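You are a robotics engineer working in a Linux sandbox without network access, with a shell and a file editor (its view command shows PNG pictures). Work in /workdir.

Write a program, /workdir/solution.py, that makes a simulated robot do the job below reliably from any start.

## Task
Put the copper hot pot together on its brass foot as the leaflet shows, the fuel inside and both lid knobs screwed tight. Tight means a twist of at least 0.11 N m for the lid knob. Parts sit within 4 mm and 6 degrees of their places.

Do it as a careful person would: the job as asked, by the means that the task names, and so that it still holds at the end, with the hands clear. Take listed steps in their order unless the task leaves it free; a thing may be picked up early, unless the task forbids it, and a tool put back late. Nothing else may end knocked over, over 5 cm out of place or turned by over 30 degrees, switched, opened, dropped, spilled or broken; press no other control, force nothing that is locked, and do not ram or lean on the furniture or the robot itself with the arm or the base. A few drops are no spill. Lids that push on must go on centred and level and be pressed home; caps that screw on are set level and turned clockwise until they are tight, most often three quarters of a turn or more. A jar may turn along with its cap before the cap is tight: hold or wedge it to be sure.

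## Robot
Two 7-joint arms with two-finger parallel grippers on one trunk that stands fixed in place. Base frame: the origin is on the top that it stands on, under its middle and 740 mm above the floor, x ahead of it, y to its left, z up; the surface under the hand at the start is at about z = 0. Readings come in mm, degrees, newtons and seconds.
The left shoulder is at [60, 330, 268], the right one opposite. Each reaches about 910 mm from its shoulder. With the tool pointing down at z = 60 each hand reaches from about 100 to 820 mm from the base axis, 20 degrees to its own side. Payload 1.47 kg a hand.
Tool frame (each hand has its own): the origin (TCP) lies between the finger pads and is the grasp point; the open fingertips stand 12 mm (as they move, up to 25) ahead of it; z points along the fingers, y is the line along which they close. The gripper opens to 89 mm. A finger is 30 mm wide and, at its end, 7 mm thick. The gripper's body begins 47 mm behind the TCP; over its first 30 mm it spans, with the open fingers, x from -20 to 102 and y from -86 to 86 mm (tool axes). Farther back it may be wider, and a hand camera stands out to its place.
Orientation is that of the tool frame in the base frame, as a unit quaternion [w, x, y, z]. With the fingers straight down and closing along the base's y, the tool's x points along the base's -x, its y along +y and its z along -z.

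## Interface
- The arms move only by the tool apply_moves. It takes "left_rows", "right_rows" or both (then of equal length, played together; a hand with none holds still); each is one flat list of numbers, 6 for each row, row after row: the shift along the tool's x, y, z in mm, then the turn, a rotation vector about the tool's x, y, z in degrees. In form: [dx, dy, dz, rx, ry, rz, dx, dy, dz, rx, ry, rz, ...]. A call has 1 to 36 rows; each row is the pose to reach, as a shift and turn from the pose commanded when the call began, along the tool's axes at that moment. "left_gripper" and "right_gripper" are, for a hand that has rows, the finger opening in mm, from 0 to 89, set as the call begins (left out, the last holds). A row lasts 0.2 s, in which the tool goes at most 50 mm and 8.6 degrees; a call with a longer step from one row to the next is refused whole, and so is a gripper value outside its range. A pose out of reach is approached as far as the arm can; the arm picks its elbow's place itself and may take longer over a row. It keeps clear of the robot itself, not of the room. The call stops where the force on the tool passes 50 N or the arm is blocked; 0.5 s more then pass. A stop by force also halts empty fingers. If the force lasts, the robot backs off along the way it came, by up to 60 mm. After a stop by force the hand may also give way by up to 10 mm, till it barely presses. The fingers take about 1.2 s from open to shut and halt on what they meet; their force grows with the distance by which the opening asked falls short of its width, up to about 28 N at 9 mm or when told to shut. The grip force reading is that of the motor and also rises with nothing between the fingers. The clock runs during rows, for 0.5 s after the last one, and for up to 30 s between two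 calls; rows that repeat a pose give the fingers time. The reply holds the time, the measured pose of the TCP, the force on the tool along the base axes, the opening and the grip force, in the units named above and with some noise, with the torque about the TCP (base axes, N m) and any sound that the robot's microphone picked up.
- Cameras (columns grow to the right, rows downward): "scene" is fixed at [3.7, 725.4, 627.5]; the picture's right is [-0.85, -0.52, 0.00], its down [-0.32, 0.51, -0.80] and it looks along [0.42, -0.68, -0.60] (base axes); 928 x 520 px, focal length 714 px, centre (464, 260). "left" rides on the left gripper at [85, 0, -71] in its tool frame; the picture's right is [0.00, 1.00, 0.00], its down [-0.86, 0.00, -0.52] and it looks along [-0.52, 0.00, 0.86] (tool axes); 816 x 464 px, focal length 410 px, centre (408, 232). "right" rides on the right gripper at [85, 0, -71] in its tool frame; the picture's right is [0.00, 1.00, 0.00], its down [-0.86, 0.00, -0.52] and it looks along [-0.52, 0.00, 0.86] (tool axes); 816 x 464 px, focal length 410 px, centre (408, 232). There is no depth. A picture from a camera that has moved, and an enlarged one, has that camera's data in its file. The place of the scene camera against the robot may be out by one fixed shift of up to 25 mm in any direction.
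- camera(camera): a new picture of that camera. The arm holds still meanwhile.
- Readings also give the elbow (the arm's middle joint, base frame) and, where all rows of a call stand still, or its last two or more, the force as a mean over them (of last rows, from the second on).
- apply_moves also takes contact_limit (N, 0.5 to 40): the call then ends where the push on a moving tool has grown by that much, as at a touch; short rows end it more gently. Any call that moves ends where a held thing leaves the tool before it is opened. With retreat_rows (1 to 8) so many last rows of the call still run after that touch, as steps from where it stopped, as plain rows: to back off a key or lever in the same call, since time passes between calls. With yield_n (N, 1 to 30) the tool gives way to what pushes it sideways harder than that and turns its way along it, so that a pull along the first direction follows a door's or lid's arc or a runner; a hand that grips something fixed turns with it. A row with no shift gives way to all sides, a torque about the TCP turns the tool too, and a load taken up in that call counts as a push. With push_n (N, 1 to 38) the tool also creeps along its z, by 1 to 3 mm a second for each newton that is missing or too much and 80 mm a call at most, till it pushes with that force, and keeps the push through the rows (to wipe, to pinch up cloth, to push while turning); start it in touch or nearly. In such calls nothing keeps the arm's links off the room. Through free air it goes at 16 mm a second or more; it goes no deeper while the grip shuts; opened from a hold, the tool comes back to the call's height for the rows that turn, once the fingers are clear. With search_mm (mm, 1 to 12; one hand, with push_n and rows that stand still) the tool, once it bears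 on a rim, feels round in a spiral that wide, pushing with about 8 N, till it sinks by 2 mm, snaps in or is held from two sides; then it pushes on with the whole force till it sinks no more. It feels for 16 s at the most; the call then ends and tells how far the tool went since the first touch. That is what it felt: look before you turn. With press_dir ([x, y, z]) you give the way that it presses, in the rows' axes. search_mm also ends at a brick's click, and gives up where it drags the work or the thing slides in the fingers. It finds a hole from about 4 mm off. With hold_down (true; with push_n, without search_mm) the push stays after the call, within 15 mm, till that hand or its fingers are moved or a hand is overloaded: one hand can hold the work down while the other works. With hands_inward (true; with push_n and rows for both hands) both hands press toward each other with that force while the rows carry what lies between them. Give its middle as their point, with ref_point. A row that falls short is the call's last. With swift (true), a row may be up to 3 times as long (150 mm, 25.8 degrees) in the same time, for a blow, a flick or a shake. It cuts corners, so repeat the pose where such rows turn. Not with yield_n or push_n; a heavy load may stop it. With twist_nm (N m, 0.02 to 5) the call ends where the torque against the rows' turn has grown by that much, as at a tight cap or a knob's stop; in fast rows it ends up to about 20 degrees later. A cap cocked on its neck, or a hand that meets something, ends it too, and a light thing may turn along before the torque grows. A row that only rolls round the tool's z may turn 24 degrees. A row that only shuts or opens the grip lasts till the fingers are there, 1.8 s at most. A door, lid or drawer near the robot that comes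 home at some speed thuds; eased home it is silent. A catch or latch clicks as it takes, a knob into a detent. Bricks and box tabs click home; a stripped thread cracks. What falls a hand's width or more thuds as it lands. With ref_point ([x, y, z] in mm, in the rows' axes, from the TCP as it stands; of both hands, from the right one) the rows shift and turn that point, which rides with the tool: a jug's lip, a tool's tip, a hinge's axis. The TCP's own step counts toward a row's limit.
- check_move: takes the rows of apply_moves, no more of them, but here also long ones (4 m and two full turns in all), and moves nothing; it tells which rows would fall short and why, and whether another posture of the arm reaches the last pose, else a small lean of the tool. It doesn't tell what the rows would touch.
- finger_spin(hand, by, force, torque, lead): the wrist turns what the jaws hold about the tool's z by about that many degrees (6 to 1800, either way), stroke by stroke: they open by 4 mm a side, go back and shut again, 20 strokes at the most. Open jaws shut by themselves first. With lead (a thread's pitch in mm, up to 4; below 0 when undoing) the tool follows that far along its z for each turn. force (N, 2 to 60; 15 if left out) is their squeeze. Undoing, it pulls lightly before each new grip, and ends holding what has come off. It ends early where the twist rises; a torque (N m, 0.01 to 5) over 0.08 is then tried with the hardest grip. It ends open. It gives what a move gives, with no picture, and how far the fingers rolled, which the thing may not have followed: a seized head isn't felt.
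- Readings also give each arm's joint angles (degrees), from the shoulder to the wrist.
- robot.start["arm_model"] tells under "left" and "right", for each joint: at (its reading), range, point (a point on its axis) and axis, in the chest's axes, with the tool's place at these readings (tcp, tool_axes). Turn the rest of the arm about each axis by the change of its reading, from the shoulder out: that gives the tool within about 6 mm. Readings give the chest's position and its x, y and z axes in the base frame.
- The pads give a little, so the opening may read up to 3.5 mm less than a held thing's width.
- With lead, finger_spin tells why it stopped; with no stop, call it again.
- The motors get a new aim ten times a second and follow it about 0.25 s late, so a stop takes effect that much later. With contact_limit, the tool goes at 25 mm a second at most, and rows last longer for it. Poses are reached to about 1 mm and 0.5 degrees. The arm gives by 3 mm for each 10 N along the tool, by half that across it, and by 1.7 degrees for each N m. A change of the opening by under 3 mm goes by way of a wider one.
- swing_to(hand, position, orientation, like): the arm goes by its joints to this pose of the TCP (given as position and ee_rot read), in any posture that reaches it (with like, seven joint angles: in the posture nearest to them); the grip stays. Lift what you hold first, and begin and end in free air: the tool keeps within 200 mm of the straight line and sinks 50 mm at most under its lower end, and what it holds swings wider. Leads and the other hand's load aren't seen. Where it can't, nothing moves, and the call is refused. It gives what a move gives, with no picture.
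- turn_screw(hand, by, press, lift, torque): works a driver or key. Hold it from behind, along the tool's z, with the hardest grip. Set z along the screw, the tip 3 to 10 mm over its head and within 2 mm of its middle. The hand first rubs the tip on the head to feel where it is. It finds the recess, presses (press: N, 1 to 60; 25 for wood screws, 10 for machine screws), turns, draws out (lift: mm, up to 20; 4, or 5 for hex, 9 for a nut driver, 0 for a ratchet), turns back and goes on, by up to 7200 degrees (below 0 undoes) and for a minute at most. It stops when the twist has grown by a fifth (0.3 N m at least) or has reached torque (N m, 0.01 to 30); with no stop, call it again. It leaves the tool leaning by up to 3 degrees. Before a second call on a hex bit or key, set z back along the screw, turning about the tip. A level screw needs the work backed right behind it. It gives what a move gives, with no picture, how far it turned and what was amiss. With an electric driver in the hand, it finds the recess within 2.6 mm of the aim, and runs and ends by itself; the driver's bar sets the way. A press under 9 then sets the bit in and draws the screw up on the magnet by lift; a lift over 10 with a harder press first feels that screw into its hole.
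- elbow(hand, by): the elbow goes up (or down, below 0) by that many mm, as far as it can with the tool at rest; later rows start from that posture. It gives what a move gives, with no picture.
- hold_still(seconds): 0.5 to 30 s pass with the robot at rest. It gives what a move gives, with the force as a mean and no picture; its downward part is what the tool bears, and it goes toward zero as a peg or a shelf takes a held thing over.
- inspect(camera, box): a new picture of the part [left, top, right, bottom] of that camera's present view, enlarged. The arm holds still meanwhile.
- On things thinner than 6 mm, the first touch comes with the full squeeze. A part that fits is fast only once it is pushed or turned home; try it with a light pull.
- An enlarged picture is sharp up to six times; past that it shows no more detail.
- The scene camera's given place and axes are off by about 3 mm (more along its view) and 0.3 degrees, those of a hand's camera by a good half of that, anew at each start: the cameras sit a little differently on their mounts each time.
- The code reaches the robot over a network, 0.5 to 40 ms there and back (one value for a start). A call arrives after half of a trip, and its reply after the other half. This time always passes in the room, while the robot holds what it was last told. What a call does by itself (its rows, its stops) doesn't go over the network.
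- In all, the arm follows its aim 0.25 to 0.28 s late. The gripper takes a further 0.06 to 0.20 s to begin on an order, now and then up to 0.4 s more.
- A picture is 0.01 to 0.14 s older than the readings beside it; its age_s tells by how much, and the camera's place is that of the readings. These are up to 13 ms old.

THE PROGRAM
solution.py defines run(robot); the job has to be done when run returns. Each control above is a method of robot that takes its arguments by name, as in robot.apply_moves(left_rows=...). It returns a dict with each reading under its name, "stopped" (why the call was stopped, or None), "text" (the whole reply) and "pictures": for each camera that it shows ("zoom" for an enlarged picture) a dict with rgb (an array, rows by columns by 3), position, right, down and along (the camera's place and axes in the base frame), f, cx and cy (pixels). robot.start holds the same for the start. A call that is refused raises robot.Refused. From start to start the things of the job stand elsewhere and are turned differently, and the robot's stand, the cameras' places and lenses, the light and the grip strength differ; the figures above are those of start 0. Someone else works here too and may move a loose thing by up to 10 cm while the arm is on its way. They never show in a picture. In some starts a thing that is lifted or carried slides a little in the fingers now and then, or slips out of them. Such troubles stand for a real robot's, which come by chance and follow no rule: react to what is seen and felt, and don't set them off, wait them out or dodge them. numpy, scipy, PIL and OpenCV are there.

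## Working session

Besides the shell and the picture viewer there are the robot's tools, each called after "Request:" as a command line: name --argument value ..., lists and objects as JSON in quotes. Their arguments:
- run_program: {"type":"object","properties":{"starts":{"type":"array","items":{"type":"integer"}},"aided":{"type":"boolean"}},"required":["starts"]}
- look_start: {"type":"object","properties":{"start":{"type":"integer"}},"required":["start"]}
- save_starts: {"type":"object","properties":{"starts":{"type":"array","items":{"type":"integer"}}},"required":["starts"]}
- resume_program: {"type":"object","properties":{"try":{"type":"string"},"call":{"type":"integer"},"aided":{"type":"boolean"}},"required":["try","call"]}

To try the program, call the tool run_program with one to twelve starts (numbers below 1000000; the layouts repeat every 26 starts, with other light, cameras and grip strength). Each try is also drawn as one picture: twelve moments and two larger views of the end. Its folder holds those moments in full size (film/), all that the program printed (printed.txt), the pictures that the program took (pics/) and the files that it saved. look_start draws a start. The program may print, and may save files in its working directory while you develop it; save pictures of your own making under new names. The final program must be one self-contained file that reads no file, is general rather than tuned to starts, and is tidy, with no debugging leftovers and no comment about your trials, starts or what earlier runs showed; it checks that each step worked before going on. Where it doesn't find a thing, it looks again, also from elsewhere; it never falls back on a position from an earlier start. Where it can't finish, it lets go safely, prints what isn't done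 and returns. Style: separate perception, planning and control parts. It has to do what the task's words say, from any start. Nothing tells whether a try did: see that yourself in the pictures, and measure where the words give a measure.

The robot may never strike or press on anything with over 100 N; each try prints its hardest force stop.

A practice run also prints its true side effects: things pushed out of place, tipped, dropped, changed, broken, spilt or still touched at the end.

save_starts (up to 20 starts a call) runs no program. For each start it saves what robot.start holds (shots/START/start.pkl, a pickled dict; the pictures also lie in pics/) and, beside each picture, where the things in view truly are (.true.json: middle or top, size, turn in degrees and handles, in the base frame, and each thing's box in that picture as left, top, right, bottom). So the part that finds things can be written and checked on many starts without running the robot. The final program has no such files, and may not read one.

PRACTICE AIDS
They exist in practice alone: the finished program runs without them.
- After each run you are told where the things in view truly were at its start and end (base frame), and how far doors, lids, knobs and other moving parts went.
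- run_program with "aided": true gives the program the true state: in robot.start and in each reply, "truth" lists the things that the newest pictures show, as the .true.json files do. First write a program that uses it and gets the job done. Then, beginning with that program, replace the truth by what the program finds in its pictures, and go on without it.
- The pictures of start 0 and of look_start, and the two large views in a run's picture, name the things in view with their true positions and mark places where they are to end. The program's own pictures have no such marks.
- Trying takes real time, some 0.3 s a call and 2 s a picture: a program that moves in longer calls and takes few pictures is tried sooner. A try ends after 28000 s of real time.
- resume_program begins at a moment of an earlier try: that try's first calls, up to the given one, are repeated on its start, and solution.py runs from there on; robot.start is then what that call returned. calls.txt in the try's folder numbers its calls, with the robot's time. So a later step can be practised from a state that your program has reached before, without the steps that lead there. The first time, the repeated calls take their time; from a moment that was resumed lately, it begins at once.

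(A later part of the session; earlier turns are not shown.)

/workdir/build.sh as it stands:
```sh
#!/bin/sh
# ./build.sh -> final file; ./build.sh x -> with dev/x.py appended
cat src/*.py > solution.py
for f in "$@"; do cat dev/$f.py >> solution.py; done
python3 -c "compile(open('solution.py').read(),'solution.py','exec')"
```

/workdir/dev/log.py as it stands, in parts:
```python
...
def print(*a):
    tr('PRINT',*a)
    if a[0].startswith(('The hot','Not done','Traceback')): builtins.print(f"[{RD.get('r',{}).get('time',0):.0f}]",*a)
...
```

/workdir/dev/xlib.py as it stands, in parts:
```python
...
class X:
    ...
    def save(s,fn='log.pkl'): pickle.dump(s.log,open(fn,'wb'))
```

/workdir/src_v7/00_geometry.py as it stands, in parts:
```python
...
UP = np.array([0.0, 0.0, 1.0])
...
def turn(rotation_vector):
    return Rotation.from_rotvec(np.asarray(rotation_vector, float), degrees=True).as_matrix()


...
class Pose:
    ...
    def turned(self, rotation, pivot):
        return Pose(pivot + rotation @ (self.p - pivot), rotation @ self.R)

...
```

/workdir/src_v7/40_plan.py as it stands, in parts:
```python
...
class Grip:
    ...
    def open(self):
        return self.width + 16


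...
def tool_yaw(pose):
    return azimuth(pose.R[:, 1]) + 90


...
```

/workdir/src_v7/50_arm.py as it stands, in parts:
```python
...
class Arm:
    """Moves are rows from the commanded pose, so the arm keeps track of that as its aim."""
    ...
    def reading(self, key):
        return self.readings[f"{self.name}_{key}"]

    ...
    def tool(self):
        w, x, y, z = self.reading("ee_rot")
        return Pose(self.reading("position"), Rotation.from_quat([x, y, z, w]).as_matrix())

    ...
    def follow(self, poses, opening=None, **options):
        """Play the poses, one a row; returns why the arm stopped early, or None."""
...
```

```bash
cd /workdir && cat src/50_arm.py
```

```text
# ======================================================================================
# Control: one arm
# ======================================================================================

FELL_SHORT = "the arm fell short"
PLAIN_POSTURE = (-25.0, 0.0, 125.0, 0.0, 80.0)      # joints 2 to 6 with the hand upright at middle reach


class Setback(Exception):
    """Something did not work out, and can be tried again."""
    attempts = 1            # how many of a step's attempts it uses up


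class OutOfReach(Setback):
    """The arm does not get there from the posture that it is in."""


class GraveSetback(Setback):
    """Something that should not be tried often: a search in vain, or a move that ran into something."""
    attempts = 4


class Arm:
    """Moves are rows from the commanded pose, so the arm keeps track of that as its aim."""

    def __init__(self, robot, name, readings):
        self.robot, self.name, self.readings = robot, name, readings
        model = robot.start["arm_model"][name]
        self.shoulder = np.add(model["point"][1], readings["chest position"])
        self.side = float(np.sign(self.shoulder[1]))
        self.base_sense = np.sign(model["axis"][0][2])
        self.wrist_sense = -np.sign(np.dot(model["axis"][-1], model["tool_axes"][2]))
        self.lens = robot.start["pictures"][name]
        self.mount = CAMERA_MOUNT
        self.calibrated = self.at_rest = False
        self.parked = True
        self.aim = self.tool
        self.passed = self.aim.p        # the middle of the last move

    def call(self, control, **arguments):
        try:
            reply = getattr(self.robot, control)(**arguments)
        except self.robot.Refused as refusal:
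            raise Setback(f"{control} was refused: {refusal}") from refusal
        self.readings.update(reply)
        return reply

    def reading(self, key):
        return self.readings[f"{self.name}_{key}"]

    @property
    def tool(self):
        w, x, y, z = self.reading("ee_rot")
        return Pose(self.reading("position"), Rotation.from_quat([x, y, z, w]).as_matrix())

    @property
    def opening(self):
        return float(self.reading("grip_width"))

    @property
    def wrist(self):
        return self.wrist_sense * self.reading("joint angles")[-1]

    @property
    def is_contorted(self):
        return abs(np.subtract(self.reading("joint angles")[1:6], PLAIN_POSTURE)).max() > 70

    def rows(self, poses):
        """Shifts and turns from the aim; the turns count on past half a turn."""
        to_aim, rows, last = self.aim.inverse(), [], np.zeros(3)
        for step in (to_aim @ pose for pose in poses):
            short = rotation_vector(step.R)
            last = min(short, short - 360 * unit(short), key=lambda vector: np.linalg.norm(vector - last))
            rows += [round(float(value), 4) for value in (*step.p, *last)]
        return {f"{self.name}_rows": rows}

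    def can_follow(self, path):
        every = len(path) // 16 + 1
        return "fall short" not in self.call("check_move", **self.rows(path[(len(path) - 1) % every::every]))["text"]

    def can_reach(self, poses):
        """Whether the arm can go round to the first pose and on through the others."""
        return self.can_follow(arc_path(self.shoulder, self.aim, poses[0], self.wrist, 150, 40) + list(poses[1:]))

    def follow(self, poses, opening=None, **options):
        """Play the poses, one a row; returns why the arm stopped early, or None."""
        if opening is not None:
            options[f"{self.name}_gripper"] = float(np.clip(opening, 0, MAX_OPENING))
        self.parked = self.at_rest = False
        for first in range(0, len(poses), 36):
            rows, start = poses[first:first + 36], self.aim.p
            reply = self.call("apply_moves", **self.rows(rows), **options)
            stopped = reply["stopped"] and reply["stopped"].split(";")[0].rstrip(".")
            self.passed = (start + self.tool.p) / 2
            moved, self.aim = rows[-1] is not self.aim, rows[-1]
            if "push_n" in options:
                self.aim = self.aim.shifted(self.aim.axis * ((self.tool.p - self.aim.p) @ self.aim.axis))
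            miss = self.aim.inverse() @ self.tool
            if not stopped and (np.linalg.norm(miss.p) > 10 or np.linalg.norm(rotation_vector(miss.R)) > 6):
                stopped = FELL_SHORT
            if stopped:
                self.aim = self.tool
                return stopped
            if moved:
                self.aim = self.aim @ Pose(0.3 * miss.p, turn(0.3 * rotation_vector(miss.R)))
        return None

    def move(self, poses, opening=None, **options):
        stopped = self.follow(poses, opening, **options)
        if stopped == FELL_SHORT:
            raise OutOfReach(stopped)
        if stopped:
            raise GraveSetback(stopped) if "passed its limit" in stopped else Setback(stopped)

    def unwind(self, goal):
        """Swing to the goal in the arm's plainest posture."""
        x, y, z, w = Rotation.from_matrix(goal.R).as_quat()
        bearing = azimuth(goal.p - self.shoulder)
        like = [self.base_sense * bearing, *PLAIN_POSTURE, self.wrist_sense * wrap(tool_yaw(goal) - bearing)]
        self.call("swing_to", hand=self.name, position=goal.p.tolist(), orientation=[w, x, y, z], like=like)
        self.aim, self.at_rest = self.tool, False

    def line(self, goal, step=25.0, **options):
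        self.move(line_path(self.aim, goal, step), **options)

    def rise(self, height, **options):
        self.line(self.aim.shifted(height * UP), **options)

    def lower(self, goal, gentle=15.0):
        """Go down to the goal, slowly at the end; returns why it stopped, as at a touch."""
        slow = goal.shifted(np.clip(self.aim.p[2] - goal.p[2], 0, gentle) * UP)
        return self.follow(line_path(self.aim, slow, 5.0, 2.0) + line_path(slow, goal, 2.0), contact_limit=4)

    def set_fingers(self, opening):
        self.follow([self.aim], opening)

    def rest(self):
        if not self.at_rest:
            self.follow([self.aim])
            self.at_rest = True

    def settle(self, goal, point, tolerance):
        """Each move lands a little differently: repeat it till a point of the tool frame is on target."""
        for _ in range(8):
            self.line(goal)
            self.rest()
            if level_distance(self.tool(point), goal(point)) < tolerance:
                break

    def twist(self):
        """The mean torque against a clockwise turn."""
        torques = []
        for _ in range(4):
            self.follow([self.aim])
            torques.append(self.reading("wrist_torque")[2])
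        return float(np.mean(torques))

    def look(self, point=None, radius=None):
        """A picture of the hand's camera, enlarged round the point if one is given."""
        self.rest()
        if point is None:
            picture = self.call("camera", camera=self.name)["pictures"][self.name]
        else:
            size = np.array(self.lens["rgb"].shape[1::-1])
            *offset, depth = (self.tool @ self.mount).inverse()(point)
            half = size * np.clip(self.lens["f"] * radius / depth / size[1], 1 / 12, 1 / 2)
            pixel = (self.lens["cx"], self.lens["cy"]) + self.lens["f"] * np.array(offset) / depth
            middle = np.clip(pixel, half, size - half)
            box = [int(round(v)) for v in (*(middle - half), *(middle + half))]
            picture = self.call("inspect", camera=self.name, box=box)["pictures"]["zoom"]
        return View(picture, self.mount, self.tool, self.opening)

    def look_at(self, body, margin=12.0):
        return self.look(body.middle, np.hypot(body.shape.radius, 0.3 * body.shape.height) + margin)


@dataclass
class Load:
    """A part in a hand; held is its pose in the tool frame."""
    arm: Arm
    shape: Shape
    held: Pose
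    width: float

    @property
    def body(self):
        return Body(self.shape, self.arm.tool @ self.held)

    @property
    def points(self):
        return np.concatenate([hand_points(round(self.width)), self.held(envelope(self.shape))])

    @property
    def is_held(self):
        return abs(self.arm.opening - self.width) < min(4, 0.6 * self.width)

    def check(self):
        if not self.is_held:
            raise Setback(f"the {self.shape.name} has slipped out of the fingers")

    def tool_for(self, pose):
        return pose @ self.held.inverse()
```

```bash
cd /workdir && awk 'NR>=345 && NR<=373 {printf "%s:%s:%s ", $1,$2,substr($4,1,5)}' runs/034_start3039/calls.txt; python3 - <<'E'
from PIL import Image
import json
d='/workdir/runs/034_start3039/'
fs=[d+'pics/'+f for f in ('393_right.png','394_zoom.png','592_zoom.png')]+[d+'film/05_494s.png']
im=Image.new('RGB',(2*816,2*464))
for i,f in enumerate(fs): im.paste(Image.open(f).resize((816,464)),((i%2)*816,(i//2)*464))
im.save('/workdir/v/a.png')
print(open(d+'pics/393_right.json').read()[:600])
E
cat > dev/cut.py <<'E'


class Cut(BaseException): pass
_call2=Arm.call
def call2(self,control,**k):
    if self.readings.get('time',0)>CUT: raise Cut()
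    return _call2(self,control,**k)
Arm.call=call2
CUT=900
_run2=run
def run(robot):
    try: _run2(robot)
    except Cut: builtins.print('cut')
E
```

```text
345:428.2:inspe 346:430.3:apply 347:431.6:apply 348:432.6:apply 349:432.9:check 350:440.6:apply 351:441.4:apply 352:441.4:camer 353:441.6:inspe 354:442.6:apply 355:443.3:apply 356:444.0:apply 357:444.8:apply 358:445.5:apply 359:446.3:apply 360:447.0:apply 361:447.8:apply 362:448.5:apply 363:449.3:apply 364:450.0:apply 365:450.8:apply 366:451.5:apply 367:452.2:apply 368:453.0:apply 369:453.8:apply 370:456.7:apply 371:458.8:apply 372:459.6:apply 373:460.3:apply {"position": [52.7, 106.4, 242.0], "right": [-0.1191, 0.9928, 0.0018], "down": [0.8498, 0.101, 0.5173], "along": [0.5135, 0.0632, -0.8557], "f": 410.2, "cx": 408.0, "cy": 232.0, "age_s": 0.028}
```

View /workdir/v/a.png

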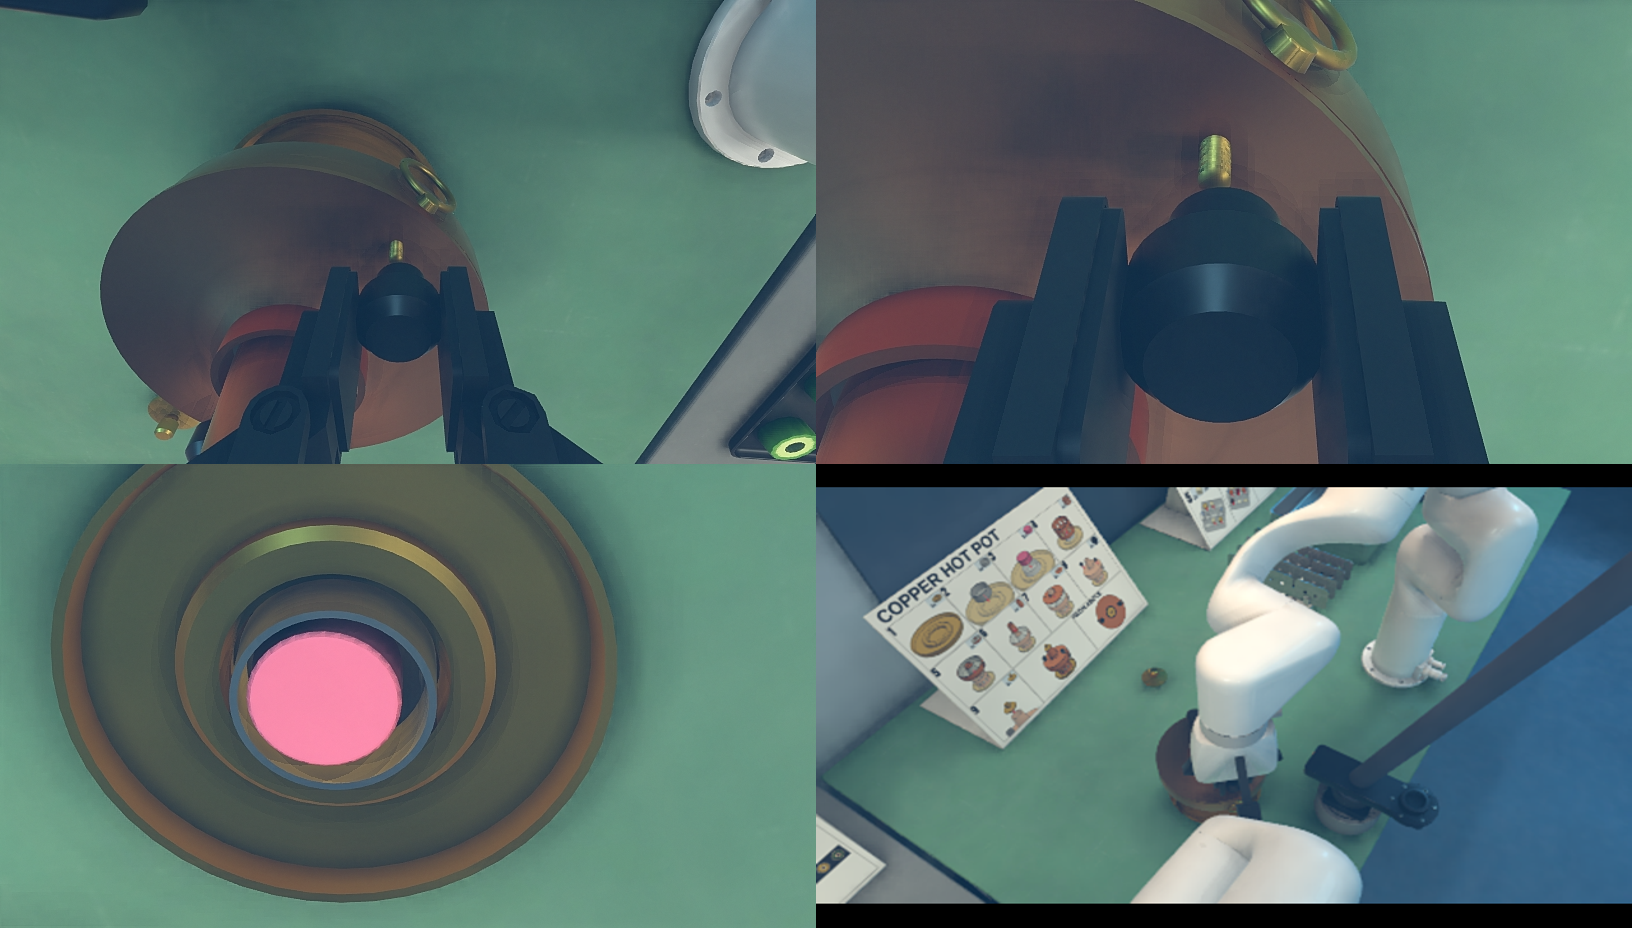

